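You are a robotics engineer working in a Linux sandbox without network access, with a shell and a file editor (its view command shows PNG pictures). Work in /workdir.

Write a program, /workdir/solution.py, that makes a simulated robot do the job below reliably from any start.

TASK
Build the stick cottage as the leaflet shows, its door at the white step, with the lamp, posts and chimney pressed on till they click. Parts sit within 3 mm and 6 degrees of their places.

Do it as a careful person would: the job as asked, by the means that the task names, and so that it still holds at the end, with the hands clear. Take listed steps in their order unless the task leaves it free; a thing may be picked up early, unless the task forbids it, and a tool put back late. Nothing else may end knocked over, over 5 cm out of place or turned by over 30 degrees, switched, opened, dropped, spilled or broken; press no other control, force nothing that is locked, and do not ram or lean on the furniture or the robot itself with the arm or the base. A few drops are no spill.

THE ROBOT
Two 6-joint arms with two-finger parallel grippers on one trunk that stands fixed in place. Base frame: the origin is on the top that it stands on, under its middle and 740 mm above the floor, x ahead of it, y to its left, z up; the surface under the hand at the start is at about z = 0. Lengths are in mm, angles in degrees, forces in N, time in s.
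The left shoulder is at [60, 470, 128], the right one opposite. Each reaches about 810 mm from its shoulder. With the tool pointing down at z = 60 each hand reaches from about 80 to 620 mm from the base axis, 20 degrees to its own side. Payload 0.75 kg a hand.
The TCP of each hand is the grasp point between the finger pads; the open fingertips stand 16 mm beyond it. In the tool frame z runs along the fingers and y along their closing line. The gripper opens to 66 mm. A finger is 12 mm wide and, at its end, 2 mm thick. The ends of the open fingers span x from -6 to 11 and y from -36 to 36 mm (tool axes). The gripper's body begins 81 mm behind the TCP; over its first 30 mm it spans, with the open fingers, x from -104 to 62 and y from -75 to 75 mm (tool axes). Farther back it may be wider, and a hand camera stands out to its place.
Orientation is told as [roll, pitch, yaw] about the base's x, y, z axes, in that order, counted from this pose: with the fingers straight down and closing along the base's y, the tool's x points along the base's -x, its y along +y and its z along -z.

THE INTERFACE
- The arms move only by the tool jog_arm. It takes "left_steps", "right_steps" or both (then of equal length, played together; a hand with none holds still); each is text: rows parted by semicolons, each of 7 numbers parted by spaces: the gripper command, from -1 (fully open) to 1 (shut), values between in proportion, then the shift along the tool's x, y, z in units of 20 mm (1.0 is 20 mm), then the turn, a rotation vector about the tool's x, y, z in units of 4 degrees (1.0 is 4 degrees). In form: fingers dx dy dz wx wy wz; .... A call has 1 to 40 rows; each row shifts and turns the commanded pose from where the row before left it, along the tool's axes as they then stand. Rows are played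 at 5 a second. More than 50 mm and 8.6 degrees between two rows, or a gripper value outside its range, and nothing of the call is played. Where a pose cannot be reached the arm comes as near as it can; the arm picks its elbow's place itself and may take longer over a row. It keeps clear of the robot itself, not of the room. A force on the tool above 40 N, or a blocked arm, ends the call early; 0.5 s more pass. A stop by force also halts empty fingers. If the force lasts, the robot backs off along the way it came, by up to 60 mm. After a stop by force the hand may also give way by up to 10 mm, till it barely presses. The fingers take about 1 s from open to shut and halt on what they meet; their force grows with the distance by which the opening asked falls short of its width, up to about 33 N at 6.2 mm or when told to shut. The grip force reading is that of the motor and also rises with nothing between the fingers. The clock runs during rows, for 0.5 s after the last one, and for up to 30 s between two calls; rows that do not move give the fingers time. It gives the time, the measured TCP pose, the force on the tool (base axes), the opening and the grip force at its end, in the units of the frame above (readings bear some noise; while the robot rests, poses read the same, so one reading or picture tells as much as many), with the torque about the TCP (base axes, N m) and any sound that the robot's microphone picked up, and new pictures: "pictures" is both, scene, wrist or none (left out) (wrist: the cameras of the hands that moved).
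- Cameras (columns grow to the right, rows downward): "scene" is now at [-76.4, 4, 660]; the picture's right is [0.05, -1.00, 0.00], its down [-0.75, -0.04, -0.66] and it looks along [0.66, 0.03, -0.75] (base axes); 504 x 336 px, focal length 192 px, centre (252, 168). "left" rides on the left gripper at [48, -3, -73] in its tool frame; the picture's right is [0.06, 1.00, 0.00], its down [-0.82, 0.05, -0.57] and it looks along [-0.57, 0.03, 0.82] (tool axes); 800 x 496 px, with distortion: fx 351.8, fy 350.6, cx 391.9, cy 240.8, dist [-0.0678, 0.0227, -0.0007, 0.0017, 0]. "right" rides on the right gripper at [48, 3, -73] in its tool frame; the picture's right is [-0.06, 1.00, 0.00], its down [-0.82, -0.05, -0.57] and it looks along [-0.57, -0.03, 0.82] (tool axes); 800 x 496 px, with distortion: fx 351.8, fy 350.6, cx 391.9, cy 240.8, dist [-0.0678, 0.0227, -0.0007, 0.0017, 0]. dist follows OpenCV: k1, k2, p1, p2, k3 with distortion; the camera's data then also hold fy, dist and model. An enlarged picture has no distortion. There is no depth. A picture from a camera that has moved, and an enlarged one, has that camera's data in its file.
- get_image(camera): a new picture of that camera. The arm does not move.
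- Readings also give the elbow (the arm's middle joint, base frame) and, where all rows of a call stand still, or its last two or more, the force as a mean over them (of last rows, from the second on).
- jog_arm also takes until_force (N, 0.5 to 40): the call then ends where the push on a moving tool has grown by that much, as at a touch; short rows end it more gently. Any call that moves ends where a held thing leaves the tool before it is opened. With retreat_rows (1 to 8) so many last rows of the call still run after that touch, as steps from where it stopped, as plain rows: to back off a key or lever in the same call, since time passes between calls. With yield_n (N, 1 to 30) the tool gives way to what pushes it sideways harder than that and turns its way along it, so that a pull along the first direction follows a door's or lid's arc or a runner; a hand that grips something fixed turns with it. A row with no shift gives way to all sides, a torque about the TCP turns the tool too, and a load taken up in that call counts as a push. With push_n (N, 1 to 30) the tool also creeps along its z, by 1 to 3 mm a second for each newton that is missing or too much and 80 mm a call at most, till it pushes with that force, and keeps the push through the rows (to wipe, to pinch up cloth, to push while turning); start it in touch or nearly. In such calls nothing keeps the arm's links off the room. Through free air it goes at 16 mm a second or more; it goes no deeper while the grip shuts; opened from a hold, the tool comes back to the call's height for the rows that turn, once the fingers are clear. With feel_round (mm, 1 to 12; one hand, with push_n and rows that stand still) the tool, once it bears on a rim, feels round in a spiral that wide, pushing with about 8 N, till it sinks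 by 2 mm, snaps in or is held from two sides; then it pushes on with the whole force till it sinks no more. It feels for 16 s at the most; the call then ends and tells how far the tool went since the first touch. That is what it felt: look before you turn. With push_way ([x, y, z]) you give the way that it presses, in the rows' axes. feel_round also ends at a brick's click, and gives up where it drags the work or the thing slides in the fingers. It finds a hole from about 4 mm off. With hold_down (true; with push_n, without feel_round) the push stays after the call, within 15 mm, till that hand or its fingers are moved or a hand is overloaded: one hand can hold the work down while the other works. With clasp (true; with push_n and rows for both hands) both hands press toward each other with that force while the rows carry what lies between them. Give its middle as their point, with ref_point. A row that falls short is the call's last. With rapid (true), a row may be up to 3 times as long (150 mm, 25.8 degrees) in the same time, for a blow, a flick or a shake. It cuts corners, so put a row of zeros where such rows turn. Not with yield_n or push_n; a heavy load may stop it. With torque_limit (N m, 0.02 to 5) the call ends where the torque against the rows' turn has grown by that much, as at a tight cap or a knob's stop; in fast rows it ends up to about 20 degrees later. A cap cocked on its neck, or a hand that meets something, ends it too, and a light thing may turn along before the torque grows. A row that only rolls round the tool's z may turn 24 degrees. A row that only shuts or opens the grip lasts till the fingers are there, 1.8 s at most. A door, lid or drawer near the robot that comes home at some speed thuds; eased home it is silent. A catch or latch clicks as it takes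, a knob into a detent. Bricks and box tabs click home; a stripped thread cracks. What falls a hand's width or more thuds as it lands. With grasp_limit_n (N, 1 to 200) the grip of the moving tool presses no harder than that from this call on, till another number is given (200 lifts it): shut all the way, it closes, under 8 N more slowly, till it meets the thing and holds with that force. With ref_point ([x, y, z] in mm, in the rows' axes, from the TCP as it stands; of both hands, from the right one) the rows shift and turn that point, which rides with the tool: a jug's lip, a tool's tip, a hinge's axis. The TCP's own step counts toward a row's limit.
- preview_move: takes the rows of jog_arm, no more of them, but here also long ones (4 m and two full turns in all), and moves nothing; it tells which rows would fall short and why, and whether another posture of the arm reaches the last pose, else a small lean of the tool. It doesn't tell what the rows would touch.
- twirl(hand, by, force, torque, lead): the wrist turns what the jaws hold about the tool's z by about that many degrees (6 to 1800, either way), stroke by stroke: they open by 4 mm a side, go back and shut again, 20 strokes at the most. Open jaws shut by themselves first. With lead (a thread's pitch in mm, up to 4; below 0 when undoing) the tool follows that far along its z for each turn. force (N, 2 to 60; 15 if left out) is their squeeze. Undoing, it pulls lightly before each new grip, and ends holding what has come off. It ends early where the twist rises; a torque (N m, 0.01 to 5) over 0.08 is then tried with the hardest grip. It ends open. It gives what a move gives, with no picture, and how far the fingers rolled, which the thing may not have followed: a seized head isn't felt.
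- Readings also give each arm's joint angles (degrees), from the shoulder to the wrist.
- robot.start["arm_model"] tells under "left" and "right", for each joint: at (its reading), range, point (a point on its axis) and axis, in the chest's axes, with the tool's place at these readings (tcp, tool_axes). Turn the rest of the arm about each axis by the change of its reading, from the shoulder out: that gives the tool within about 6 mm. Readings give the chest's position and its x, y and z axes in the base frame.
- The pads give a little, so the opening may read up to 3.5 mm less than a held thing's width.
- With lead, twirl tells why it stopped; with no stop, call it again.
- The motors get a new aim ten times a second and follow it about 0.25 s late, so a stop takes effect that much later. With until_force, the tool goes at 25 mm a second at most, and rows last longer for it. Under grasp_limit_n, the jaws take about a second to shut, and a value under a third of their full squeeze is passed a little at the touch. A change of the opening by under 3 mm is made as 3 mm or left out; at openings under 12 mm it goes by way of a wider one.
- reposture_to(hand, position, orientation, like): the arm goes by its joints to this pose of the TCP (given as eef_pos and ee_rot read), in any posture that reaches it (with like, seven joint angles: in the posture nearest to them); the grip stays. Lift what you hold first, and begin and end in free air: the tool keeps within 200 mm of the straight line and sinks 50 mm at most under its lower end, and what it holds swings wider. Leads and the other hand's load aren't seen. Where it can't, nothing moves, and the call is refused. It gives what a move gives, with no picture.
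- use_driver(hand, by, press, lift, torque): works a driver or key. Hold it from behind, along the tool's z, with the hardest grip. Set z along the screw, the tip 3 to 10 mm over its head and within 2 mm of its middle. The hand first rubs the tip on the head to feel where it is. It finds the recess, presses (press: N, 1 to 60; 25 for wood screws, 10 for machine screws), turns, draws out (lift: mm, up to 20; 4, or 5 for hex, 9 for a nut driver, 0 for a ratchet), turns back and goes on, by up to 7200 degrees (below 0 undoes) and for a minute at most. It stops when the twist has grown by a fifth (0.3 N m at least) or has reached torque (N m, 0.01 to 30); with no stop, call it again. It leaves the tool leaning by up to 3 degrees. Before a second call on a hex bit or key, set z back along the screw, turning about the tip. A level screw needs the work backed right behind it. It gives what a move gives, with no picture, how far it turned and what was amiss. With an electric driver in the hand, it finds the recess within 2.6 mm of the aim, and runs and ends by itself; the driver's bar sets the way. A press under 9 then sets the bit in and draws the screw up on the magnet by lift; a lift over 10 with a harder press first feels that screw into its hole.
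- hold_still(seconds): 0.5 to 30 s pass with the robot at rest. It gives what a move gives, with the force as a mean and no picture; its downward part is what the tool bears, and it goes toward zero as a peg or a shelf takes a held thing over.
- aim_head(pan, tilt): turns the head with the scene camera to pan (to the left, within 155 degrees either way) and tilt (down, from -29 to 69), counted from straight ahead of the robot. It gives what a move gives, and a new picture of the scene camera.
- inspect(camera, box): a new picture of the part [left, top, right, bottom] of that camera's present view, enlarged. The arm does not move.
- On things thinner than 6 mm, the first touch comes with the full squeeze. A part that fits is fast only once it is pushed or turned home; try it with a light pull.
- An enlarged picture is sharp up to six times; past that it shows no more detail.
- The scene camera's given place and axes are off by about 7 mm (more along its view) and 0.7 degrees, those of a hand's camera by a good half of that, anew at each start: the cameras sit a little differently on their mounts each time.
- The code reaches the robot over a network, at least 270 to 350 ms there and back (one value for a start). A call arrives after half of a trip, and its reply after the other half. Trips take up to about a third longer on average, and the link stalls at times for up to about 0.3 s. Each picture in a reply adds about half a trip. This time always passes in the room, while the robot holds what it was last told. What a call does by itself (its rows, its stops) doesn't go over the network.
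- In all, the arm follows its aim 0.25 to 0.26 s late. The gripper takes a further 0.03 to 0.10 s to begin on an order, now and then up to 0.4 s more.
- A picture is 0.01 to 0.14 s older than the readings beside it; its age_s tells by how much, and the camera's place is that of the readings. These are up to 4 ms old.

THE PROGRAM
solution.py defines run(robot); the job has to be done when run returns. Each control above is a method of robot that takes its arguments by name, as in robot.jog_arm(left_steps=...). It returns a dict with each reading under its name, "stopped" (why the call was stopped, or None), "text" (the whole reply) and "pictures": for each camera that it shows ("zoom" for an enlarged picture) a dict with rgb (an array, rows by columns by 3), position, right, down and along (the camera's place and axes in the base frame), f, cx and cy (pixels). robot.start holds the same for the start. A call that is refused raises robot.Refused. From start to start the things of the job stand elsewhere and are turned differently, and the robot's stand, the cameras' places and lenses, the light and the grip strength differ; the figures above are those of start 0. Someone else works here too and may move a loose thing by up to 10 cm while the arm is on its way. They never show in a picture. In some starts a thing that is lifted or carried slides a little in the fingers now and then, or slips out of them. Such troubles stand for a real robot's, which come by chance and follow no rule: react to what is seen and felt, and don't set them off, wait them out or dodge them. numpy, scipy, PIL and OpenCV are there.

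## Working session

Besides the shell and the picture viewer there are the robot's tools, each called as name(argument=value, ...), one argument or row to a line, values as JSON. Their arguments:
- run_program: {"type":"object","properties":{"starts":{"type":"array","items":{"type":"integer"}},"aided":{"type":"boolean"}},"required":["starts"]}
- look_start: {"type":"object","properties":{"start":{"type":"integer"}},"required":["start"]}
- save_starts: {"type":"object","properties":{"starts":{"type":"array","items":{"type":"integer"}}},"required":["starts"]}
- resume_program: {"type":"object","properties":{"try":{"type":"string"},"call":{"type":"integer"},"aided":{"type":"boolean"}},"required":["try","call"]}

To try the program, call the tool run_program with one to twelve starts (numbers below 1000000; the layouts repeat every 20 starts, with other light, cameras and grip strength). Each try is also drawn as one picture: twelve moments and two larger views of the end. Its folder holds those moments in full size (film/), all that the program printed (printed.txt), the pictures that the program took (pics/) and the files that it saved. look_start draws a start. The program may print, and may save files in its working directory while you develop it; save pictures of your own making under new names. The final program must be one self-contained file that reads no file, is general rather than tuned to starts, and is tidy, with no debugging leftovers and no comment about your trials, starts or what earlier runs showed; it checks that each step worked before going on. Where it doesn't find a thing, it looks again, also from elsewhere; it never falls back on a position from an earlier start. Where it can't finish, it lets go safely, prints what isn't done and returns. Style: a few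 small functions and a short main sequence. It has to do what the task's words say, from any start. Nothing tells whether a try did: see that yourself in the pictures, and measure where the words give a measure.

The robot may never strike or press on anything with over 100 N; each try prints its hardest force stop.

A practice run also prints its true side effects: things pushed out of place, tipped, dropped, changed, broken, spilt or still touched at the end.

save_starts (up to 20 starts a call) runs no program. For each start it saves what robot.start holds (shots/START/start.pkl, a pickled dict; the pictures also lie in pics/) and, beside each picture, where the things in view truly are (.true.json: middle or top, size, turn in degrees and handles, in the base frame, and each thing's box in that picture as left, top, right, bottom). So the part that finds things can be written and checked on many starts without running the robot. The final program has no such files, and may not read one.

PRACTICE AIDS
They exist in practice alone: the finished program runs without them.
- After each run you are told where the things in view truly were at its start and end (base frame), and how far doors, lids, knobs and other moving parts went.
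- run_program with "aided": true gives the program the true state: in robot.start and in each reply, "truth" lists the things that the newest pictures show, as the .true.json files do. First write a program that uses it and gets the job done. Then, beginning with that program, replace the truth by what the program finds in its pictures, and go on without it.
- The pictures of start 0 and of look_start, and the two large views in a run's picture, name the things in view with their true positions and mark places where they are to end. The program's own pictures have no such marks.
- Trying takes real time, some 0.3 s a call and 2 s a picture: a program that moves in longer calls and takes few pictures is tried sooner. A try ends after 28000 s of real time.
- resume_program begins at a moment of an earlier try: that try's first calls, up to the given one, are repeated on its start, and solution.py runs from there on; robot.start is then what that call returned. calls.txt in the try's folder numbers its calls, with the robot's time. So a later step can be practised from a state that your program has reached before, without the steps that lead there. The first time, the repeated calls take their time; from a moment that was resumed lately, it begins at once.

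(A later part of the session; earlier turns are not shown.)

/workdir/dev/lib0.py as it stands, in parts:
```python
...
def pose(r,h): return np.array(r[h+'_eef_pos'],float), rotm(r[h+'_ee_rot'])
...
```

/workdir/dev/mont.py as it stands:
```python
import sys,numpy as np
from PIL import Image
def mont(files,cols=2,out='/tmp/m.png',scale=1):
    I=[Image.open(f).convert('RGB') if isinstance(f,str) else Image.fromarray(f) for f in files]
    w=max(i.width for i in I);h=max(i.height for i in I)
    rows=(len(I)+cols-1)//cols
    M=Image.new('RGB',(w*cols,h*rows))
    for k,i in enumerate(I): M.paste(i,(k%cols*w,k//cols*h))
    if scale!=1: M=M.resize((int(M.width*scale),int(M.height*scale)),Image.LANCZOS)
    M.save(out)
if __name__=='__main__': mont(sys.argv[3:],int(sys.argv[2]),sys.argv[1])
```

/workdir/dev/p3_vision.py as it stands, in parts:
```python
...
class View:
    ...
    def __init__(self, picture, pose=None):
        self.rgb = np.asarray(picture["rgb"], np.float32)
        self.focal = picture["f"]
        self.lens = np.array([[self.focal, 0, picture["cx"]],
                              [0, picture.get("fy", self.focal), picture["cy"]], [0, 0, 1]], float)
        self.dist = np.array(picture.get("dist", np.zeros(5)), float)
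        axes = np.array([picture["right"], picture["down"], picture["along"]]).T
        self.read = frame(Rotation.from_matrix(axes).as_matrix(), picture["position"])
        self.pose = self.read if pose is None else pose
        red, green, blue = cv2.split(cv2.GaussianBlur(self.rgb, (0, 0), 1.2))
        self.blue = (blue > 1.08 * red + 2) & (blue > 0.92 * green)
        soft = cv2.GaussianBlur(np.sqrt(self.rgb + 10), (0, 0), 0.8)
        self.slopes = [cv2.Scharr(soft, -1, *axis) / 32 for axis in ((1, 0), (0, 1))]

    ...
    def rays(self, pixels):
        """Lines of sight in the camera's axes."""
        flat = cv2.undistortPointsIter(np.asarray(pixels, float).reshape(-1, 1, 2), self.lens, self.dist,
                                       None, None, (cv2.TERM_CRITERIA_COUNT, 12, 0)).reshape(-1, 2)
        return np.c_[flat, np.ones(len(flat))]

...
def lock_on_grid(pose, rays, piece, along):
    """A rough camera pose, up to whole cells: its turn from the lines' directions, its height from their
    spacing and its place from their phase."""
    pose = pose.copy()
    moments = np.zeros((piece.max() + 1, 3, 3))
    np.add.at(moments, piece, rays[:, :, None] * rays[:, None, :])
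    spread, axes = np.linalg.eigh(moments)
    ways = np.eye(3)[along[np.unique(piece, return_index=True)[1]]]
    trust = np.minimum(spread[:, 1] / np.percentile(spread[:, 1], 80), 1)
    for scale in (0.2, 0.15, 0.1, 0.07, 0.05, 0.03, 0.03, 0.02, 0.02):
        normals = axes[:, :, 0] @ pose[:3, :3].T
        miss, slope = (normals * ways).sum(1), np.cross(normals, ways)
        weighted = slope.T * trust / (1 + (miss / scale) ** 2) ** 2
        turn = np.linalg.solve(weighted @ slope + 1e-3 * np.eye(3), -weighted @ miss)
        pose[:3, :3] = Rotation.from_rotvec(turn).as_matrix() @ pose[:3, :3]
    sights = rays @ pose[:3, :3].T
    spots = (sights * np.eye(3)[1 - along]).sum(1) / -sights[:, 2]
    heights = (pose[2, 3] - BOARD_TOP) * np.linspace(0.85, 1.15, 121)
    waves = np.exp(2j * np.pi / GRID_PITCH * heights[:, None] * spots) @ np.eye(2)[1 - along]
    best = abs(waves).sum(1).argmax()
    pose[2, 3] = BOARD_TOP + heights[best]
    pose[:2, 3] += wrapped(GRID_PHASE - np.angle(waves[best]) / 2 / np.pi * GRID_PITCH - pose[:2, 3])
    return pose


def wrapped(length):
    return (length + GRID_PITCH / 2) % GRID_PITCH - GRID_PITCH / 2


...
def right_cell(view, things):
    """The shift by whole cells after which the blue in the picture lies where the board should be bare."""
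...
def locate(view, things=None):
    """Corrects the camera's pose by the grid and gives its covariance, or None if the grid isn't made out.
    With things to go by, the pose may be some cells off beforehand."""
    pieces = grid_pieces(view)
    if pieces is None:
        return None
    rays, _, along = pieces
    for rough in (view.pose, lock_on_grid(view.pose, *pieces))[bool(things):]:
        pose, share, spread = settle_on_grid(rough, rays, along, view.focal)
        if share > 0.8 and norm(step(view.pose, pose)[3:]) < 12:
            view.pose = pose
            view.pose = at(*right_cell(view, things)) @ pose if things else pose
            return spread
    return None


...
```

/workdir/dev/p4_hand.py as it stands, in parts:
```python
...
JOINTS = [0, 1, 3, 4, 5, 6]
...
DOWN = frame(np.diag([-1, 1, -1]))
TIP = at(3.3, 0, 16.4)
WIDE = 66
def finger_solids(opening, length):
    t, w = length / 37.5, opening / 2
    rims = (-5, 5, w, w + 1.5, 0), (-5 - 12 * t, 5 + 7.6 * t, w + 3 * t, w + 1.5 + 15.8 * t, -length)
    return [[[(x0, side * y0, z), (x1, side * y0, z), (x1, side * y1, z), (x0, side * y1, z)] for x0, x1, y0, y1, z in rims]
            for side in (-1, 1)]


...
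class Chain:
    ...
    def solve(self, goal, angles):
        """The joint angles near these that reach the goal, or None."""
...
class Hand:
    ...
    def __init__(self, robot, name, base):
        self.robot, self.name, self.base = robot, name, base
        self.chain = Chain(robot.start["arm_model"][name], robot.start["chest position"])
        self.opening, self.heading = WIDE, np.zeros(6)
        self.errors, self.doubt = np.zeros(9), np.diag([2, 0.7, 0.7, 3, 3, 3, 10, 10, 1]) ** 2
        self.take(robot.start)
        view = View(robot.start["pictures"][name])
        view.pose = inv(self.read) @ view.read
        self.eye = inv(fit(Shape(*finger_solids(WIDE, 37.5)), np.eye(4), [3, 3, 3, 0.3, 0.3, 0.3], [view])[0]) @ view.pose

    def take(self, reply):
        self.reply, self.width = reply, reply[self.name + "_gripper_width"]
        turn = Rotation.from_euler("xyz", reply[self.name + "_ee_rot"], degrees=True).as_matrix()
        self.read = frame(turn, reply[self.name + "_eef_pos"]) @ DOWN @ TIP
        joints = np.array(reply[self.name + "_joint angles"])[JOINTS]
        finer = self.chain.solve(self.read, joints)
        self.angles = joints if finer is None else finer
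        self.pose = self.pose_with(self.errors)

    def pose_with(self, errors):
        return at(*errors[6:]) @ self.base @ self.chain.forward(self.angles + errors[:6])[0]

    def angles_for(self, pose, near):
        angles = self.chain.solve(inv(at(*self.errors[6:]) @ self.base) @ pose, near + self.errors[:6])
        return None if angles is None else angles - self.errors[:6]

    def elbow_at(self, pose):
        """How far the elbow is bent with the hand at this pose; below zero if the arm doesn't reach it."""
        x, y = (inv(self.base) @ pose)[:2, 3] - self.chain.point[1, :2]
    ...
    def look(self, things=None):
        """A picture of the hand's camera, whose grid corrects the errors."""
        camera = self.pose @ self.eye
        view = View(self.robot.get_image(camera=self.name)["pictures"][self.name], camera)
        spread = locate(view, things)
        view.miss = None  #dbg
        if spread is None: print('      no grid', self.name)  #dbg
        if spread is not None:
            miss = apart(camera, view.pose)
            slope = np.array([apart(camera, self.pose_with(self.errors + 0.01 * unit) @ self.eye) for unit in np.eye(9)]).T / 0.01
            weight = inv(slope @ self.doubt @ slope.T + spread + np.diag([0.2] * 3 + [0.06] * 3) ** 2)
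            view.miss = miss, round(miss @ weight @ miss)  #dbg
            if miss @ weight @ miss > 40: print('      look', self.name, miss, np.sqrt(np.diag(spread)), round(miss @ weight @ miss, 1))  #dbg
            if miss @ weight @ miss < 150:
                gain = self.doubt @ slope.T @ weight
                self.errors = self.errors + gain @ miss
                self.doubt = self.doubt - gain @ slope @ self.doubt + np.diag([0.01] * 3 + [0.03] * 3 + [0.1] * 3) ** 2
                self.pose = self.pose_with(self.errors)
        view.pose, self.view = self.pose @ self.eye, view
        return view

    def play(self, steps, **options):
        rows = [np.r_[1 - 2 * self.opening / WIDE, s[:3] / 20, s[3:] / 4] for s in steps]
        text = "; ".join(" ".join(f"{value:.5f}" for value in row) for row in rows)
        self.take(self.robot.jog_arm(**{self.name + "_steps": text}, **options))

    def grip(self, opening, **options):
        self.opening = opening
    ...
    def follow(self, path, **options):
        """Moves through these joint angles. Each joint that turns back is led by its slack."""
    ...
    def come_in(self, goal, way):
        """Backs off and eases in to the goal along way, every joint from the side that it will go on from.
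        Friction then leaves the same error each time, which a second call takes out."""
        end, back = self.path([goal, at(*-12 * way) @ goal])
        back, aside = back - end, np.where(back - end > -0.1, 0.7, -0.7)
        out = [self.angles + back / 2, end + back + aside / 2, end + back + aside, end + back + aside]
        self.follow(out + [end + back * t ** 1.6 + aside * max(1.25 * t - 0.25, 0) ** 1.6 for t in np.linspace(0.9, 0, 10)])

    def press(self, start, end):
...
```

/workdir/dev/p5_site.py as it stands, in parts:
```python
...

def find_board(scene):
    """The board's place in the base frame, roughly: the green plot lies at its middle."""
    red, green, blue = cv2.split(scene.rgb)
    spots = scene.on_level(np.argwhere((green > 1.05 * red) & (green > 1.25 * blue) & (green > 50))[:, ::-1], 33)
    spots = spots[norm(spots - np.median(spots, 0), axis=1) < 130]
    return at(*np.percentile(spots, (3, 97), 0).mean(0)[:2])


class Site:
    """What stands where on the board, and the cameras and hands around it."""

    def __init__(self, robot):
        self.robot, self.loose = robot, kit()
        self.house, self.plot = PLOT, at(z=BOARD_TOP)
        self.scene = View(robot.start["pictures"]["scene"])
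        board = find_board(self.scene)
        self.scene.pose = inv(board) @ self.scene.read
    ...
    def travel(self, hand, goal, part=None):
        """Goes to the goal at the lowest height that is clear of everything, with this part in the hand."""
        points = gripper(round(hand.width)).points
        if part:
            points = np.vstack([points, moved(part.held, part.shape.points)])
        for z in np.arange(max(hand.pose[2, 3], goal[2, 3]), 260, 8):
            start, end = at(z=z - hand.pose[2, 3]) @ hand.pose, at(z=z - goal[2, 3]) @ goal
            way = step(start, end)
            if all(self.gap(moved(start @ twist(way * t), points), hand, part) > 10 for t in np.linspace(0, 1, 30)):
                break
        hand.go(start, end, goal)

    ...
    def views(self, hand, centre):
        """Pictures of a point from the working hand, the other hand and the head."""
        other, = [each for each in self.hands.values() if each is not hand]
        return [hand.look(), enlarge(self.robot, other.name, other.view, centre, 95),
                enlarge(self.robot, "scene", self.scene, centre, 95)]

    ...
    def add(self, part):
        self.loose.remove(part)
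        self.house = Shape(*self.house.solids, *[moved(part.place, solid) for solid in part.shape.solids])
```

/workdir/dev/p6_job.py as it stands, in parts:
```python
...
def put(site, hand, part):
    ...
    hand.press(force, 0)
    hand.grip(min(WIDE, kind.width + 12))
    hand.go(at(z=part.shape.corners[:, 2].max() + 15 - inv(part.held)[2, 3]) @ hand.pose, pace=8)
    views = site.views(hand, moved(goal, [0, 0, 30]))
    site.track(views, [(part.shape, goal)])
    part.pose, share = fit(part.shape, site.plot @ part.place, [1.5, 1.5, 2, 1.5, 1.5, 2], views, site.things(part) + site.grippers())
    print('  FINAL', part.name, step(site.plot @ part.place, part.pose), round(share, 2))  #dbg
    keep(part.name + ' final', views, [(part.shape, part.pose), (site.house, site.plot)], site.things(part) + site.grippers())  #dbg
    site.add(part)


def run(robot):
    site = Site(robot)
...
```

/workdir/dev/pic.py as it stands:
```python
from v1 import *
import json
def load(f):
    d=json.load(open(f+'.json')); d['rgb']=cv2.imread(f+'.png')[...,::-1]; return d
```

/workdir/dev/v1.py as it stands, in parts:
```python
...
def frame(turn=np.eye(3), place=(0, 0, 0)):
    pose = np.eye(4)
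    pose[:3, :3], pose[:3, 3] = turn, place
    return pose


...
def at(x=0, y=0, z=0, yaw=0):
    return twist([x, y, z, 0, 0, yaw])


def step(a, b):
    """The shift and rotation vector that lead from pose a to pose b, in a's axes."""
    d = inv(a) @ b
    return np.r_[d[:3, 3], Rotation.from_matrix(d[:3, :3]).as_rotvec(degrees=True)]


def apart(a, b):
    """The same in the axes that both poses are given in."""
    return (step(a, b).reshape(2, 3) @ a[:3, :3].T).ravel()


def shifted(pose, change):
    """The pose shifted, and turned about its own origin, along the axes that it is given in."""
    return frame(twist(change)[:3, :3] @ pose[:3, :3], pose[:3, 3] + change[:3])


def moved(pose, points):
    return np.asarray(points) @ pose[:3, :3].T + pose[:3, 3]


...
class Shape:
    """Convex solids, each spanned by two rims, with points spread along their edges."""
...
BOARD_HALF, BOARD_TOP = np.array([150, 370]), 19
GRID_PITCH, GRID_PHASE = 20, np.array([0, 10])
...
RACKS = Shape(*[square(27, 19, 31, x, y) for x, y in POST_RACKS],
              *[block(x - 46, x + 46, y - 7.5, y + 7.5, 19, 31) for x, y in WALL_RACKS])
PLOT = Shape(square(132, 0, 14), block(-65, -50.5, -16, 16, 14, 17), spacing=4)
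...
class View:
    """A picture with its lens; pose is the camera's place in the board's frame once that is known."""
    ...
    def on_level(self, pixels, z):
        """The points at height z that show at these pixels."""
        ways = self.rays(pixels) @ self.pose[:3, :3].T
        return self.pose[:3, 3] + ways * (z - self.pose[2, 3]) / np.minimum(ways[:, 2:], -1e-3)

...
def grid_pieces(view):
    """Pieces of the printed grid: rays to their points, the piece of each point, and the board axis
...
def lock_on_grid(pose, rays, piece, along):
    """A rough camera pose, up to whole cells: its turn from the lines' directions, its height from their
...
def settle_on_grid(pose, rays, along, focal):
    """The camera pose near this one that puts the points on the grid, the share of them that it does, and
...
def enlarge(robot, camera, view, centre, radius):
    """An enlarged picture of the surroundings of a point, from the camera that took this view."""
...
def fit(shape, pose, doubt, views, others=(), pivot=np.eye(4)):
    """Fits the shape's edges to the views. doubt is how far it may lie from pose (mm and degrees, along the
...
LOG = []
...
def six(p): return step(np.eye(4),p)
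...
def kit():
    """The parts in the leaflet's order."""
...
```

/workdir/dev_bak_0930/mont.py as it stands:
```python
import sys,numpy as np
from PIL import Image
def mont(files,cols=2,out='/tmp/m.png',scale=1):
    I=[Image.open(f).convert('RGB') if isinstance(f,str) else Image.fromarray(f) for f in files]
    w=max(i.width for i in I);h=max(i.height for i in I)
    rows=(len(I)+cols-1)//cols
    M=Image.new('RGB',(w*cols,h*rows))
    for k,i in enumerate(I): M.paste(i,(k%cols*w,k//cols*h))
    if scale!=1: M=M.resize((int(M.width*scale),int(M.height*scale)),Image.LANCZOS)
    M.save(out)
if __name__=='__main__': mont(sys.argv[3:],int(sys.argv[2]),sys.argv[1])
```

```bash
cd /workdir; ./py - <<'E'
p='dev/p4_hand.py'; s=open(p).read()
old=s[s.index('        self.take(robot.start)\n'):s.index('    def pose_with')]
new='''        self.take(robot.start)
        self.view = View(robot.start["pictures"][name])
        self.mount = self.view.pose = inv(self.read) @ self.view.read
        self.eye = inv(fit(Shape(*finger_solids(WIDE, 37.5)), np.eye(4), [3, 3, 3, 0.3, 0.3, 0.3], [self.view])[0]) @ self.mount

    def take(self, reply):
        self.reply, self.width = reply, reply[self.name + "_gripper_width"]
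        self.angles = np.array(reply[self.name + "_joint angles"])[JOINTS]
        turn = Rotation.from_euler("xyz", reply[self.name + "_ee_rot"], degrees=True).as_matrix()
        self.note(frame(turn, reply[self.name + "_eef_pos"]) @ DOWN @ TIP)

    def note(self, read):
        finer = self.chain.solve(read, self.angles)
        self.read, self.angles = read, self.angles if finer is None else finer
        self.pose = self.pose_with(self.errors)

    def placed(self, view):
        """Gives a picture of the hand's camera its pose. The arm creeps, so its place is read anew."""
        self.note(view.read @ inv(self.mount))
        view.pose = self.pose @ self.eye
        return view

'''
s=s.replace(old,new)
s=s.replace('''        camera = self.pose @ self.eye
        view = View(self.robot.get_image(camera=self.name)["pictures"][self.name], camera)
''','''        before = self.angles  #dbg
        view = self.placed(View(self.robot.get_image(camera=self.name)["pictures"][self.name]))
        LOG.append(('creep', self.name, self.angles - before))  #dbg
        camera = view.pose
''')
s=s.replace('''        self.follow(out + [end + back * t ** 1.6 + aside * max(1.25 * t - 0.25, 0) ** 1.6 for t in np.linspace(0.9, 0, 10)])
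''','''        was = self.angles, self.heading  #dbg
        self.follow(out + [end + back * t ** 1.6 + aside * max(1.25 * t - 0.25, 0) ** 1.6 for t in np.linspace(0.9, 0, 10)])
        LOG.append(('in', self.name, *was, end, back, self.angles, self.heading))  #dbg
''')
s=s.replace('''        self.take(self.robot.jog_arm(**{self.name + "_steps": text}, **options))
''','''        self.take(self.robot.jog_arm(**{self.name + "_steps": text}, **options))
        LOG.append(('play', self.name, steps, self.angles, self.read, self.reply[self.name + '_contact_force'], self.reply[self.name + '_torque'], self.heading, self.reply['stopped']))  #dbg
''')
open(p,'w').write(s)
p='dev/p5_site.py'; s=open(p).read()
s=s.replace("enlarge(self.robot, other.name, other.view, centre, 95),","other.placed(enlarge(self.robot, other.name, other.view, centre, 95)),")
s=s.replace("for z in np.arange(max(hand.pose[2, 3], goal[2, 3]), 260, 8):","for z in max(hand.pose[2, 3], goal[2, 3]) + np.arange(0, 200, 8):")
open(p,'w').write(s)
p='dev/p6_job.py'; s=open(p).read()
s=s.replace("""    site.add(part)
""","""    site.add(part)
    pickle.dump(LOG, open('log.pkl', 'wb'))  #dbg
    if part.name in ('roof', 'chimney'): print('  truth', [(t['name'], t['centre'], t['yaw']) for t in site.robot.get_image(camera='scene').get('truth', []) if any(k in t['name'] for k in ('roof', 'chim', 'plot'))])  #dbg
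""")
open(p,'w').write(s)
E
./mk; ./py - <<'E'
from pic import *
import pickle
class R: pass
r=R(); r.start=pickle.load(open('shots/3/start.pkl','rb'))
B=find_board(View(r.start['pictures']['scene'])); print(six(B))
v=View(load('runs/017_start3/pics/002_right')); v.pose=inv(B)@v.read
p=grid_pieces(v); print(v.blue.sum(), p and len(p[0]))
if p:
    P=lock_on_grid(v.pose,*p); print(step(v.pose,P)); P,s,c=settle_on_grid(P,p[0],p[2],v.focal); print(step(v.pose,P),s)
E
```

```text
[366.27 -69.86   0.     0.     0.     0.  ]
62116 3466
[ -8.38   1.78 -14.93   2.05  -2.88  -1.96]
[-13.15  10.45 -11.78   3.26  -2.33  -1.92] 0.4744105807935595
```

View /workdir/runs/017_start3/pics/002_right.png

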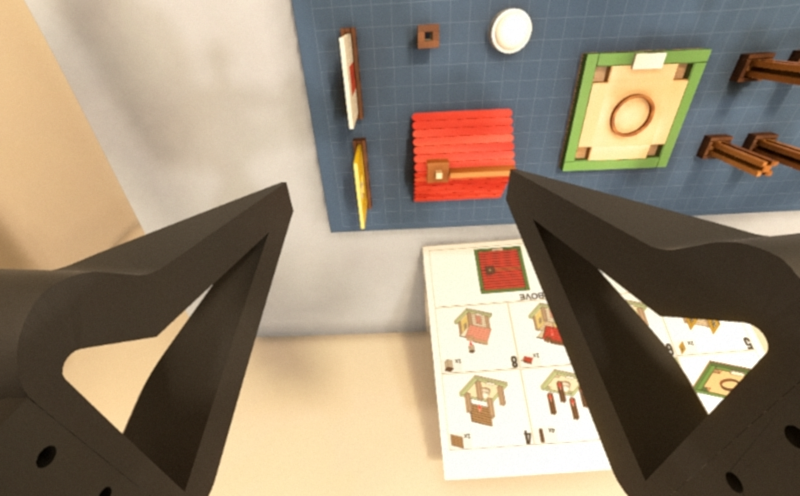

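save_starts(
  starts=[20,21,22,23,24,25,26,27,28,29,30,31,32,33,34,35,36,37,38,39],
)

```text
shots/20: start.pkl, pics/000_scene.true.json, pics/000_right.true.json, pics/000_left.true.json
shots/21: start.pkl, pics/000_scene.true.json, pics/000_right.true.json, pics/000_left.true.json
shots/22: start.pkl, pics/000_scene.true.json, pics/000_right.true.json, pics/000_left.true.json
shots/23: start.pkl, pics/000_scene.true.json, pics/000_right.true.json, pics/000_left.true.json
shots/24: start.pkl, pics/000_scene.true.json, pics/000_right.true.json, pics/000_left.true.json
shots/25: start.pkl, pics/000_scene.true.json, pics/000_right.true.json, pics/000_left.true.json
shots/26: start.pkl, pics/000_scene.true.json, pics/000_right.true.json, pics/000_left.true.json
shots/27: start.pkl, pics/000_scene.true.json, pics/000_right.true.json, pics/000_left.true.json
shots/28: start.pkl, pics/000_scene.true.json, pics/000_right.true.json, pics/000_left.true.json
shots/29: start.pkl, pics/000_scene.true.json, pics/000_right.true.json, pics/000_left.true.json
shots/30: start.pkl, pics/000_scene.true.json, pics/000_right.true.json, pics/000_left.true.json
shots/31: start.pkl, pics/000_scene.true.json, pics/000_right.true.json, pics/000_left.true.json
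shots/32: start.pkl, pics/000_scene.true.json, pics/000_right.true.json, pics/000_left.true.json
shots/33: start.pkl, pics/000_scene.true.json, pics/000_right.true.json, pics/000_left.true.json
shots/34: start.pkl, pics/000_scene.true.json, pics/000_right.true.json, pics/000_left.true.json
shots/35: start.pkl, pics/000_scene.true.json, pics/000_right.true.json, pics/000_left.true.json
shots/36: start.pkl, pics/000_scene.true.json, pics/000_right.true.json, pics/000_left.true.json
shots/37: start.pkl, pics/000_scene.true.json, pics/000_right.true.json, pics/000_left.true.json
shots/38: start.pkl, pics/000_scene.true.json, pics/000_right.true.json, pics/000_left.true.json
shots/39: start.pkl, pics/000_scene.true.json, pics/000_right.true.json, pics/000_left.true.json
```

```bash
cd /workdir; ./py - <<'E'
p='dev/p3_vision.py'; s=open(p).read()
old=s[s.index('    sights = rays @ pose[:3, :3].T\n    spots = (sights * np.eye(3)'):s.index('def wrapped')]
new='''    some = slice(None, None, len(rays) // 500 + 1)
    heights = (pose[2, 3] - BOARD_TOP) * np.linspace(0.85, 1.15, 61)
    found = []
    for tilt in np.mgrid[-3:4, -2:3].reshape(2, -1).T * 0.8:
        tilted = shifted(pose, np.r_[0, 0, 0, tilt, 0])
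        sights = rays[some] @ tilted[:3, :3].T
        spots = (sights * np.eye(3)[1 - along[some]]).sum(1) / -sights[:, 2]
        waves = np.exp(2j * np.pi / GRID_PITCH * heights[:, None] * spots) @ np.eye(2)[1 - along[some]]
        best = abs(waves).sum(1).argmax()
        tilted[2, 3] = BOARD_TOP + heights[best]
        tilted[:2, 3] += wrapped(GRID_PHASE - np.angle(waves[best]) / 2 / np.pi * GRID_PITCH - pose[:2, 3])
        found.append((abs(waves[best]).sum(), tilted))
    return max(found, key=lambda each: each[0])[1]


'''
s=s.replace(old,new)
s=s.replace('''    for rough in (view.pose, lock_on_grid(view.pose, *pieces))[bool(things):]:
        pose, share, spread = settle_on_grid(rough, rays, along, view.focal)
        if share > 0.8 and norm(step(view.pose, pose)[3:]) < 12:
            view.pose = pose
            view.pose = at(*right_cell(view, things)) @ pose if things else pose
            return spread
    return None
''','''    pose, share, spread = settle_on_grid(view.pose, rays, along, view.focal)
    if things or share < 0.8:
        pose, share, spread = settle_on_grid(lock_on_grid(view.pose, *pieces), rays, along, view.focal)
    view.share = share  #dbg
    if share < 0.8 or norm(step(view.pose, pose)[3:]) > 12:
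        return None
    view.pose = pose
    if things:
        view.pose = at(*right_cell(view, things)) @ pose
    return spread
''')
open(p,'w').write(s)
E
./mk; cat > /tmp/t2.py <<'E'
from pic import *
import pickle,glob,time
class R: pass
T=[(RACKS,at()),(PLOT,at(z=19))]+[(p.shape,p.pose) for p in kit()]
for s in range(40):
    st=pickle.load(open(f'shots/{s}/start.pkl','rb'))
    d=json.load(open(glob.glob(f'shots/{s}/pics/*scene*.true.json')[0])); b=[t for t in d['things'] if 'board' in t['name']][0]; Bt=at(*b['centre'][:2],0,b['yaw']+90)
    B=find_board(View(st['pictures']['scene'])); o=f'{s} {step(Bt,B)[:2]}'
    for n in('left','right'):
        v=View(st['pictures'][n]); v.pose=inv(B)@v.read; v.share=0; t=time.time(); ok=locate(v,T) is not None
        o+=f' | {ok:d} {v.share:.2f} {apart(inv(Bt)@v.read,v.pose).round(0)}'
    print(o)
v=View(load('runs/017_start3/pics/002_right')); v.pose=inv(at(366.27,-69.86))@v.read; print(locate(v,T) is not None,v.share)
E
./py /tmp/t2.py
```

```text
0 [ 4.37 12.23] | 1 0.99 [-3.  4.  4.  0.  1. -3.] | 1 0.98 [-5. -2. 10.  0.  1.  2.]
1 [-5.1   3.46] | 1 0.96 [-2.  4.  2. -2.  2. -2.] | 1 0.99 [-1. -1.  1. -1. -2.  4.]
2 [ 0.71 -0.02] | 1 0.98 [-5.  1.  7. -2.  0. -0.] | 1 0.97 [-8.  2.  1. -0. -1.  2.]
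3 [2.27 0.14] | 1 0.99 [ 1.  1.  4. -1.  2.  2.] | 1 0.98 [-4. -2.  6.  1.  0.  0.]
4 [-15.31   0.04] | 1 0.99 [ 1.  7.  7. -1.  2. -3.] | 1 0.99 [-2.  2. -4.  3. -0.  2.]
5 [-12.95   6.56] | 1 0.98 [ 3. -3. -2. -0. -1. -3.] | 1 0.99 [-4.  5. -2.  4. -0. -3.]
6 [0.32 9.19] | 1 0.98 [ 2.  2. -2.  1. -1. -1.] | 1 0.98 [-0. -3.  3.  1.  1.  0.]
7 [2.56 4.32] | 1 0.96 [ 4.  8.  5. -2.  3.  1.] | 1 0.98 [ 3. -7.  7.  0.  2.  1.]
8 [-3.34 -0.49] | 1 0.98 [-3.  1.  1. -2.  1.  2.] | 1 0.99 [ 9. -8. -6. -4.  1.  5.]
9 [-0.63 -3.8 ] | 1 0.99 [ 6.  4.  2. -1.  4.  1.] | 1 0.97 [ 0. -1.  9.  0.  2.  1.]
10 [ 4.9  11.05] | 1 0.99 [-10.  -2.   2.  -2.  -2.   1.] | 1 0.98 [ 8. -6. -8. -3. -1.  6.]
11 [4.45 3.29] | 1 0.98 [-5. -1. 11. -0. -2.  1.] | 1 0.99 [ 2.  1. -2.  2.  1.  1.]
12 [ 10.46 -12.2 ] | 1 0.99 [ 3.  8.  4. -0.  2.  3.] | 1 0.99 [-3. -5.  1. -1.  1.  6.]
13 [ 3.3  -3.84] | 1 0.99 [13.  7.  0.  1.  2.  3.] | 1 0.96 [-2.  0. -2. -1. -2.  1.]
14 [-0.76  4.63] | 1 0.99 [-1.  3. -1. -0.  0.  0.] | 1 0.98 [-1.  0.  5.  6.  3.  2.]
15 [12.73 -4.27] | 1 0.99 [ 2.  6.  4.  1.  2. -1.] | 1 1.00 [ 0. -2. -1. -4. -2.  3.]
16 [ 0.25 11.59] | 1 0.98 [ 4.  0.  1.  3. -1.  2.] | 1 0.99 [ 2.  0. -4. -1.  1. -1.]
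17 [-14.05   4.91] | 1 0.97 [-1.  6.  5. -1.  2. -0.] | 1 0.98 [ 4. -3. -0.  1.  1.  2.]
18 [6.16 8.33] | 1 0.99 [-2. -4. -2. -2. -1. -1.] | 1 0.99 [ 2.  5.  3. -1.  1. -3.]
19 [15.85  1.99] | 1 0.99 [-1. -2.  0.  0.  0.  1.] | 1 1.00 [-0.  5. -4. -2. -2.  0.]
20 [-2.21 -4.85] | 1 0.97 [ 1.  0.  9.  0.  1. -3.] | 1 0.98 [-3. -5.  2.  1.  1.  2.]
21 [-7.12  6.75] | 1 0.97 [ 4.  2.  4. -2.  2. -2.] | 1 0.96 [ 1.  1. -1. -1. -2.  4.]
22 [-10.53   3.79] | 1 0.89 [-3. -1. -1. -2.  0. -0.] | 1 0.96 [-6. -3. -1. -1. -1.  2.]
23 [0.04 2.18] | 0 0.00 [-0. -2.  0. -0.  0. -0.] | 1 0.92 [-1. -0. -5.  1.  0.  0.]
24 [-2.13  6.13] | 1 0.99 [-7.  6.  8. -1.  2. -2.] | 0 0.00 [ 2. -6. -0. -0.  0.  0.]
25 [ 8.63 16.03] | 1 0.98 [  2.  -3. -12.   0.  -1.  -3.] | 1 0.97 [-3.  7. -0.  4.  1. -3.]
26 [-11.67  10.92] | 1 0.97 [-1.  6.  2.  1. -1. -2.] | 1 0.99 [-6. -1. 13.  1.  1.  0.]
27 [8.08 1.49] | 1 0.99 [ 7.  4.  8. -2.  3.  3.] | 1 0.99 [ 6. -4.  5.  1.  2.  2.]
28 [ 6.35 14.23] | 1 0.99 [-5. -2.  1. -3.  2.  2.] | 1 1.00 [ 2. -2.  9. -4.  1.  4.]
29 [2.38 5.05] | 1 0.99 [13.  7. -0. -0.  4.  1.] | 1 0.99 [-1.  3. -1.  0.  2.  0.]
30 [9.07 5.47] | 1 0.99 [-6. -3. -2. -1. -2.  0.] | 1 1.00 [ 2. -2.  5. -3. -1.  5.]
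31 [ -9.11 -10.29] | 1 0.98 [-6. -0. -0. -1. -2.  2.] | 1 1.00 [-5. -1.  4.  1.  1.  1.]
32 [4.49 0.91] | 1 0.99 [ 9.  9. -3. -0.  2.  3.] | 1 0.98 [-3. -7. -0. -1.  0.  5.]
33 [21.77 -1.03] | 1 0.99 [-0.  1.  6.  1.  2.  3.] | 1 0.98 [ 0.  1. -3. -1. -2.  1.]
34 [0.67 4.33] | 1 0.97 [ 2. -1. -6.  0.  0. -0.] | 1 1.00 [-4. -5. -2.  6.  2.  2.]
35 [8.15 7.54] | 1 0.99 [ 5.  6.  2.  1.  2. -1.] | 1 0.98 [ 6.  5. -6. -3. -2.  2.]
36 [-0.37 10.72] | 1 0.99 [ 6. -0. -5.  3. -0.  2.] | 1 0.99 [ 1.  4. -0. -1.  1. -1.]
37 [-2.28  8.45] | 1 0.96 [-0. 11.  2. -1.  1.  0.] | 1 0.98 [-0. -2.  1.  1.  1.  2.]
38 [-3.88  2.21] | 1 0.99 [-6. -3. -6. -1. -1. -1.] | 1 0.98 [ 2.  5.  8. -1.  2. -3.]
39 [7.31 4.39] | 1 0.99 [-3. -1.  2.  0.  0.  0.] | 1 1.00 [  8.   4. -10.  -3.  -2.   0.]
True 0.965836711059641
```

```bash
cd /workdir; ./py - <<'E'
from pic import *
from mont import mont
O=[]
for s,n in((23,'left'),(24,'right')):
    v=View(load(f'shots/{s}/pics/000_{n}')); p=grid_pieces(v); print(v.blue.sum(), p and len(p[0]))
    O+=[v.rgb.astype(np.uint8),(v.rgb*v.blue[...,None]*2).clip(0,255).astype(np.uint8)]
mont(O,2,'/tmp/a.png')
E
```

```text
0 None
11149 None
```

View /tmp/a.png

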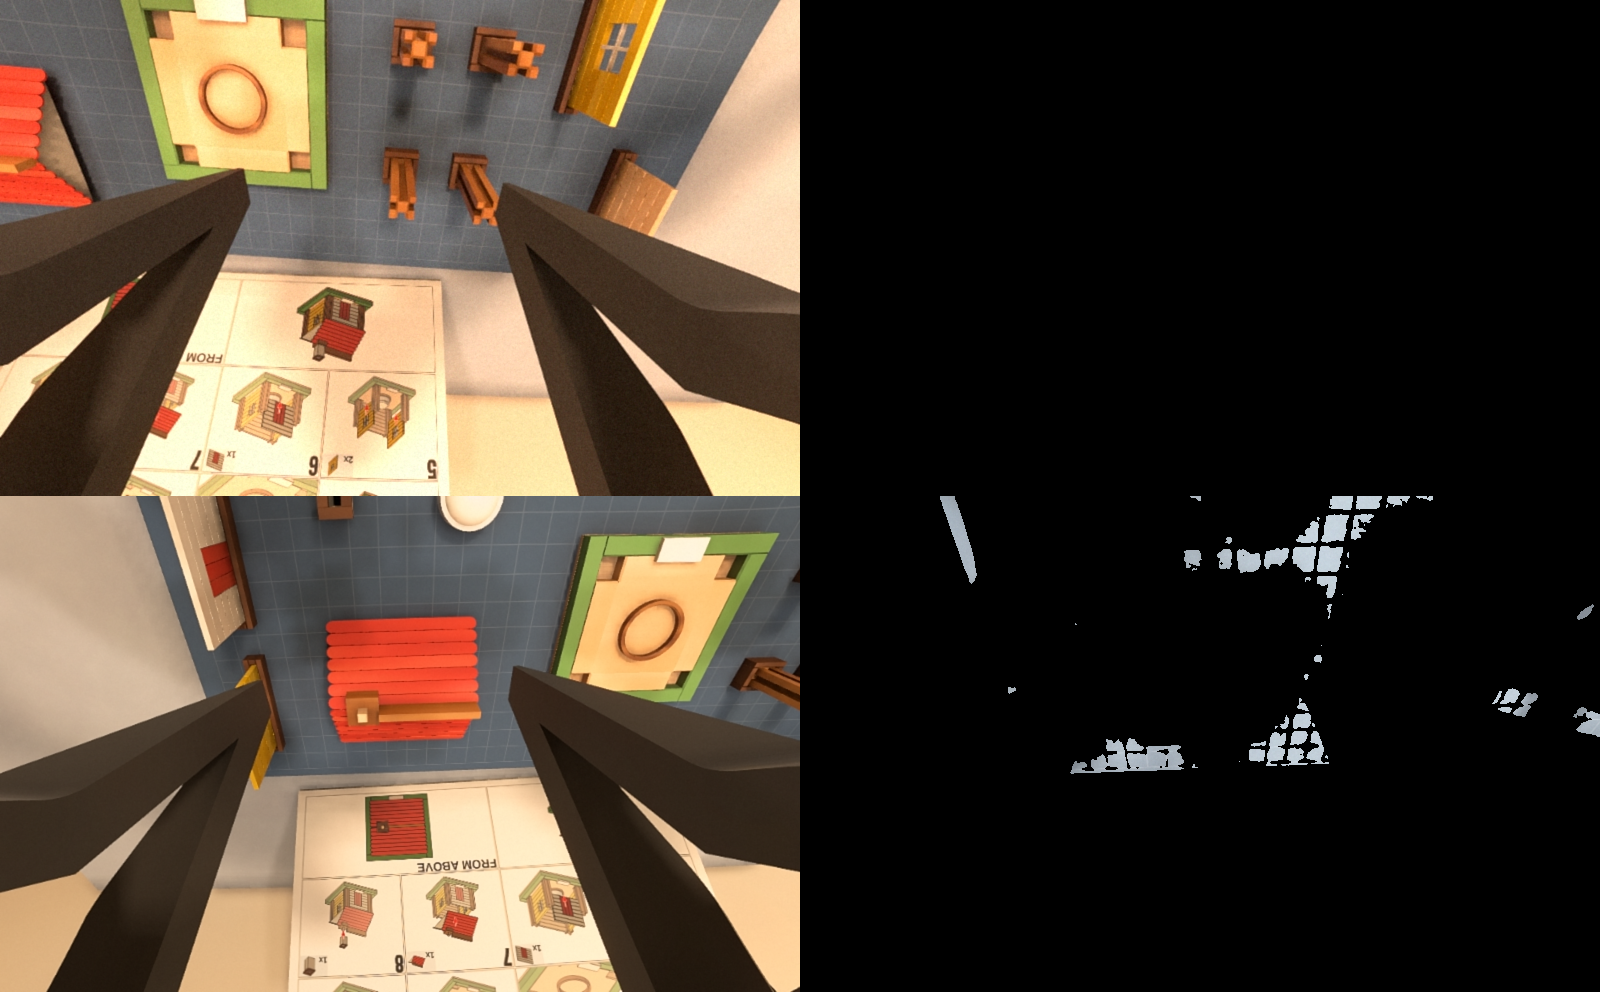

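save_starts(
  starts=[1040,1041,1042,1043,1044,1045,1046,1047,1048,1049,1050,1051,1052,1053,1054,1055,1056,1057,1058,1059],
)

```text
shots/1040: start.pkl, pics/000_scene.true.json, pics/000_right.true.json, pics/000_left.true.json
shots/1041: start.pkl, pics/000_scene.true.json, pics/000_right.true.json, pics/000_left.true.json
shots/1042: start.pkl, pics/000_scene.true.json, pics/000_right.true.json, pics/000_left.true.json
shots/1043: start.pkl, pics/000_scene.true.json, pics/000_right.true.json, pics/000_left.true.json
shots/1044: start.pkl, pics/000_scene.true.json, pics/000_right.true.json, pics/000_left.true.json
shots/1045: start.pkl, pics/000_scene.true.json, pics/000_right.true.json, pics/000_left.true.json
shots/1046: start.pkl, pics/000_scene.true.json, pics/000_right.true.json, pics/000_left.true.json
shots/1047: start.pkl, pics/000_scene.true.json, pics/000_right.true.json, pics/000_left.true.json
shots/1048: start.pkl, pics/000_scene.true.json, pics/000_right.true.json, pics/000_left.true.json
shots/1049: start.pkl, pics/000_scene.true.json, pics/000_right.true.json, pics/000_left.true.json
shots/1050: start.pkl, pics/000_scene.true.json, pics/000_right.true.json, pics/000_left.true.json
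shots/1051: start.pkl, pics/000_scene.true.json, pics/000_right.true.json, pics/000_left.true.json
shots/1052: start.pkl, pics/000_scene.true.json, pics/000_right.true.json, pics/000_left.true.json
shots/1053: start.pkl, pics/000_scene.true.json, pics/000_right.true.json, pics/000_left.true.json
shots/1054: start.pkl, pics/000_scene.true.json, pics/000_right.true.json, pics/000_left.true.json
shots/1055: start.pkl, pics/000_scene.true.json, pics/000_right.true.json, pics/000_left.true.json
shots/1056: start.pkl, pics/000_scene.true.json, pics/000_right.true.json, pics/000_left.true.json
shots/1057: start.pkl, pics/000_scene.true.json, pics/000_right.true.json, pics/000_left.true.json
shots/1058: start.pkl, pics/000_scene.true.json, pics/000_right.true.json, pics/000_left.true.json
shots/1059: start.pkl, pics/000_scene.true.json, pics/000_right.true.json, pics/000_left.true.json
```

```bash
cd /workdir; cat > /tmp/t3.py <<'E'
from pic import *
import glob,os
def stats(f):
    rgb=cv2.GaussianBlur(cv2.imread(f)[...,::-1].astype(np.float32),(0,0),1.5); r,g,b=cv2.split(np.log(rgb+8)); c=(b-r)
    top=np.percentile(c,98); h=np.histogram(c-top,np.arange(-.5,.01,.04))[0]/c.size*100
    return top,h
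A=[]
for d in sorted(os.listdir('shots'),key=int):
    for n in('left','right','scene'):
        t,h=stats(f'shots/{d}/pics/000_{n}.png'); A.append((t,d,n,h))
A.sort(key=lambda a:a[0]); print('bins',np.arange(-.5,.0,.04))
for a in A[:8]+A[40:180:20]+A[-4:]: print(f'{a[0]:.2f}',a[1],a[2],a[3].round(1))
for n in('left','right'): print(n,np.array([stats(f)[0] for f in sorted(glob.glob(f'runs/017_start5/pics/*{n}.png'))]))
E
./py /tmp/t3.py
```

```text
bins [-0.5  -0.46 -0.42 -0.38 -0.34 -0.3  -0.26 -0.22 -0.18 -0.14 -0.1  -0.06 -0.02]
-0.12 1055 left [ 0.   0.2  6.   8.4  6.2 12.2 16.4  7.7  6.8  2.5  6.7 11.1]
0.00 23 left [ 5.3  3.6  5.2  7.4  3.8  2.   1.2  1.7  2.7  1.8  3.1 12.1]
0.09 24 right [ 3.8  1.9  8.4 11.   2.3  0.4  0.5  0.3  0.4  0.9  3.3  9.4]
0.10 1041 scene [ 8.5  2.7  5.2 21.6 15.   2.8  2.   0.8  0.5  0.6  0.9  2.2]
0.11 13 right [ 6.4  3.2  4.5 13.6  1.1  0.9  1.1  1.8  2.6  1.6  2.7  7.3]
0.11 14 scene [12.6  3.6  3.4 15.7 11.1  1.7  0.8  0.3  0.3  0.4  0.6  1.2]
0.14 30 right [ 1.9  0.7  8.8 11.2  1.9  2.6  1.1  0.2  0.3  0.7  2.2  5.1]
0.14 20 left [ 6.4  2.   1.8 11.8  1.9  2.1  2.2  0.5  0.5  0.9  2.9 11.3]
0.19 3 scene [ 7.5  3.1  5.3 21.  10.6  1.1  0.3  0.4  0.4  0.4  0.6  1.5]
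0.20 33 left [ 3.7  1.7  3.5  9.6  4.8  0.5  0.5  0.7  0.7  1.1  3.5 15.2]
0.21 1042 left [ 3.5  2.3  4.2  5.   1.2  0.3  0.3  0.3  0.4  0.8  2.9 11.6]
0.22 1056 scene [11.   2.9  5.  20.6  2.   0.5  0.4  0.4  0.3  0.4  0.6  1.3]
0.23 39 scene [ 8.5  3.5  7.4 27.4  3.6  0.9  0.6  0.4  0.4  0.4  0.6  1.8]
0.25 6 scene [11.2  3.3  4.  29.1  2.8  0.7  0.4  0.4  0.4  0.4  0.7  1.6]
0.26 12 left [ 4.6  2.4  4.8 10.2  3.2  0.5  0.4  0.4  0.5  1.   3.8 13.3]
0.30 15 left [ 5.5  3.1  7.2  4.   0.4  0.2  0.2  0.2  0.3  0.7  3.2 12.1]
0.32 37 left [ 6.3  3.   5.7  7.2  0.3  0.3  0.3  0.3  0.4  0.8  2.7 10.6]
0.35 34 left [ 5.4  2.5  3.1  6.2  3.3  0.5  0.3  0.3  0.4  0.7  2.7 12.2]
0.37 38 right [ 2.   1.3  8.  12.6  3.4  0.4  0.3  0.3  0.3  0.5  2.2  6.6]
left [0.15 0.15 0.15 0.15 0.15 0.15 0.16 0.16 0.16 0.16 0.15 0.14 0.14 0.16 0.16 0.16 0.15 0.15 0.15 0.15 0.15 0.15 0.15 0.15 0.15 0.15 0.16 0.16 0.16 0.15 0.15 0.15 0.15 0.15 0.15 0.15 0.15 0.16 0.15
 0.15 0.15 0.15 0.15 0.15]
right [0.21 0.21 0.22 0.24 0.24 0.24 0.23 0.23 0.23 0.22 0.22 0.19 0.2  0.22 0.22 0.22 0.21 0.23 0.23 0.23 0.23 0.23 0.23 0.23 0.23 0.23 0.23 0.23 0.23 0.23 0.23 0.23 0.25 0.24 0.24 0.23 0.23 0.23 0.23
 0.23 0.23]
```

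```bash
cd /workdir; ./py - <<'E'
p='dev/p3_vision.py'; s=open(p).read()
old=s[s.index('        red, green, blue = cv2.split(cv2.Gauss'):s.index('        soft = ')]
new='''        red, _, blue = cv2.split(cv2.GaussianBlur(self.rgb, (0, 0), 1.5))
        blueness = np.where(red < 200, np.log((blue + 8) / (red + 8)), -1)
        self.blue = blueness > np.percentile(blueness, 98.5) - 0.15
'''
s=s.replace(old,new); open(p,'w').write(s)
E
./mk; ./py - <<'E'
from pic import *
from mont import mont
O=[]
for s,n in((1055,'left'),(23,'left'),(14,'scene')):
    v=View(load(f'shots/{s}/pics/000_{n}')); p=grid_pieces(v); print(v.blue.sum(), p and len(p[0]))
    O+=[v.rgb.astype(np.uint8),(v.rgb*v.blue[...,None]*2).clip(0,255).astype(np.uint8)]
mont(O,2,'/tmp/a.png',.8)
E
sed -i 's/for s in range(40)/import os\nfor s in sorted(os.listdir("shots"),key=int)/' /tmp/t2.py; ./py /tmp/t2.py | awk -F'|' '{split($2,a," ");split($3,b," "); if (a[2]<0.94||b[2]<0.94) print}'
```

```text
6280 None
89813 4558
9008 None
22 [-10.53   3.79] | 1 0.90 [-3. -1. -1. -2.  0. -0.] | 1 0.96 [-6. -3. -1. -1. -1.  2.]
23 [0.04 2.18] | 1 0.98 [ 3.  8. -3. -1.  2.  2.] | 1 0.92 [-1. -0. -5.  1.  0.  0.]
1055 [ 0.87 14.15] | 0 0.00 [ -1. -14.  -0.  -0.  -0.  -0.] | 1 1.00 [ 1.  3. -2. -3. -2.  2.]
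True 0.9646266142616507
```

View /tmp/a.png

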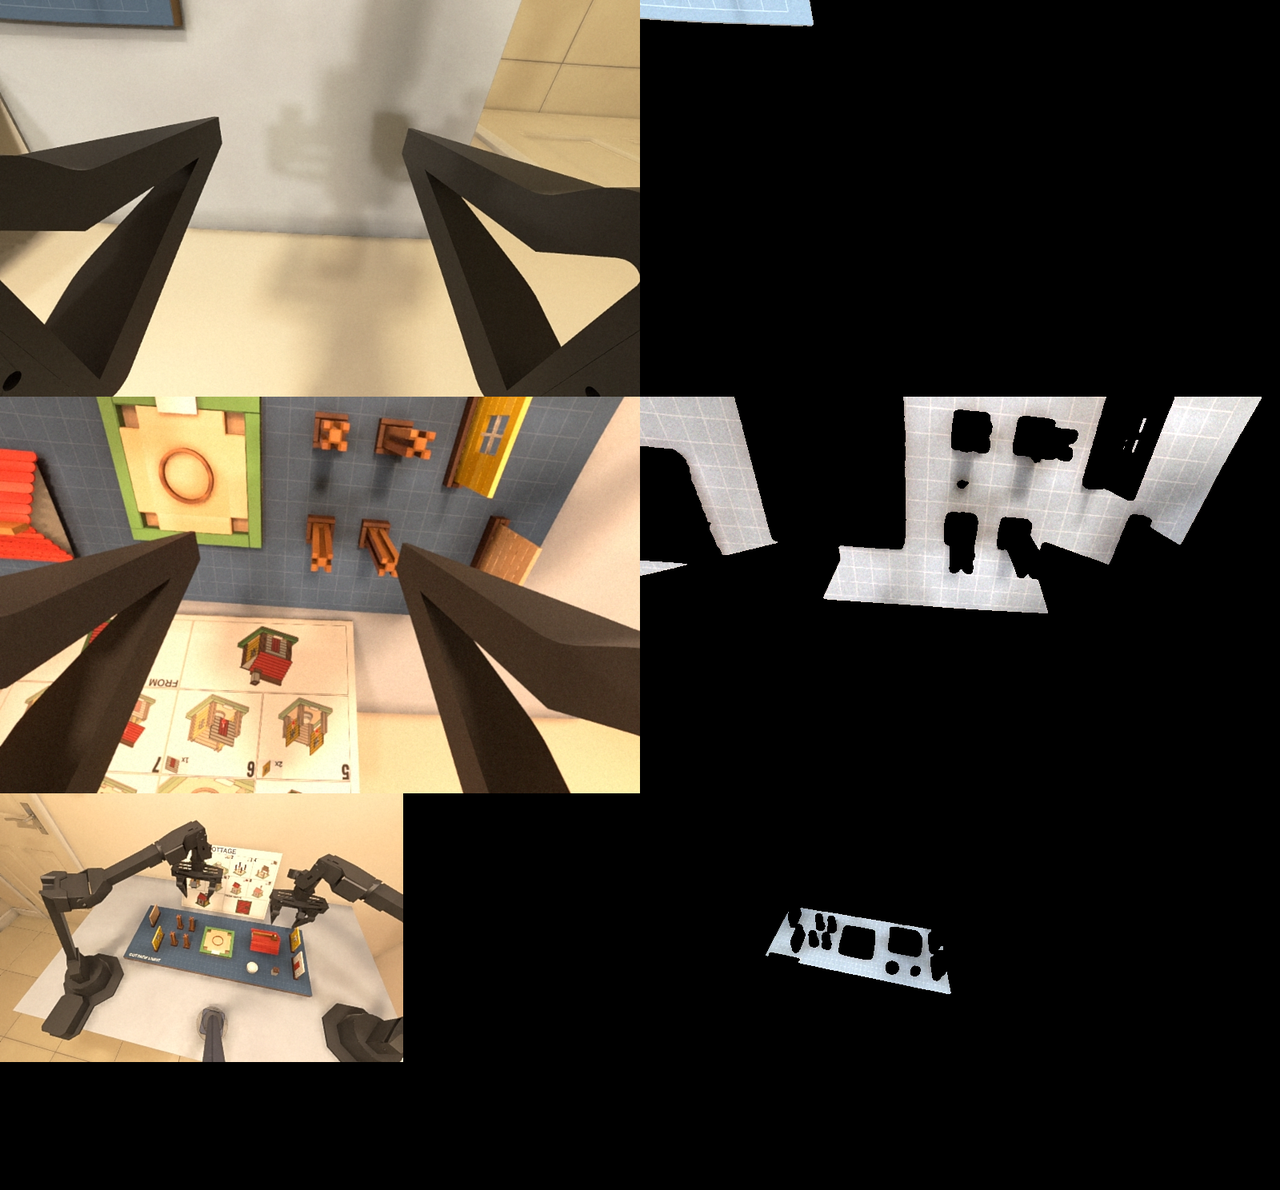

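```bash
cd /workdir; ./py - <<'E'
p='dev/p5_site.py'; s=open(p).read()
old=s[s.index('def find_board'):s.index('class Site')]
new='''def find_board(scene):
    """The board's place in the base frame, roughly: the rectangle around the largest patch of blue."""
    patches = cv2.connectedComponents(cv2.dilate(scene.blue.astype(np.uint8), np.ones((15, 15))))[1] * scene.blue
    pixels = np.argwhere(patches == 1 + np.bincount(patches.ravel())[1:].argmax())[:, ::-1]
    middle, _, yaw = cv2.minAreaRect(scene.on_level(pixels, BOARD_TOP)[:, :2].astype(np.float32))
    return at(*middle, 0, (yaw + 45) % 90 - 45)


'''
s=s.replace(old,new); open(p,'w').write(s)
E
sed -i 's/np.diag(\[2, 0.7, 0.7, 3, 3, 3, 10, 10, 1\])/np.diag([2, 0.7, 0.7, 3, 3, 3, 15, 15, 1])/' dev/p4_hand.py; ./mk; cat > /tmp/t4.py <<'E'
from pic import *
import glob,os
E=[];H=[]
for s in sorted(os.listdir("shots"),key=int):
    st=pickle.load(open(f'shots/{s}/start.pkl','rb'))
    d=json.load(open(glob.glob(f'shots/{s}/pics/*scene*.true.json')[0])); b=[t for t in d['things'] if 'board' in t['name']][0]; Bt=at(*b['centre'][:2],0,b['yaw']+90)
    B=find_board(View(st['pictures']['scene'])); E.append(step(Bt,B)[[0,1,5]])
    l=[t for t in d['things'] if 'leaf' in t['name']][0]
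    H.append([int(s),*moved(inv(Bt),st['left_eef_pos']),*moved(inv(Bt),st['right_eef_pos']),*moved(inv(Bt),l['centre'])[:2],*st['head pan, tilt'],*st['left_ee_rot']])
E=np.array(E); print(E.mean(0),E.std(0),abs(E).max(0)); H=np.array(H); print(H.min(0),H.max(0),sep='\n'); print(H[H[:,1]>110].round(0))
E
./py /tmp/t4.py
```

```text
[ 0.89  3.   -0.03] [7.83 7.62 0.49] [23.15 17.99  1.2 ]
[   0.    -83.88   26.1   202.    -96.8  -357.5   228.4   266.    -98.    -18.9    43.8     0.1     0.5    -0.5 ]
[1059.   180.4  490.   279.8  135.7 -148.5  360.6  285.    99.    20.5   68.8    1.2    1.1   -0.1]
[[  19.  117.   82.  229.  106. -177.  229.  279.  -30.    4.   63.    1.    1.   -0.]
 [  39.  115.   86.  255.  132. -264.  230.  279.  -30.   13.   66.    1.    1.   -0.]
 [1055.  180.  490.  202.  100. -256.  320.  276.  -45.   -1.   69.    0.    1.   -0.]
 [1059.  116.   83.  229.   95. -200.  230.  279.  -30.   -7.   57.    1.    1.   -0.]]
```

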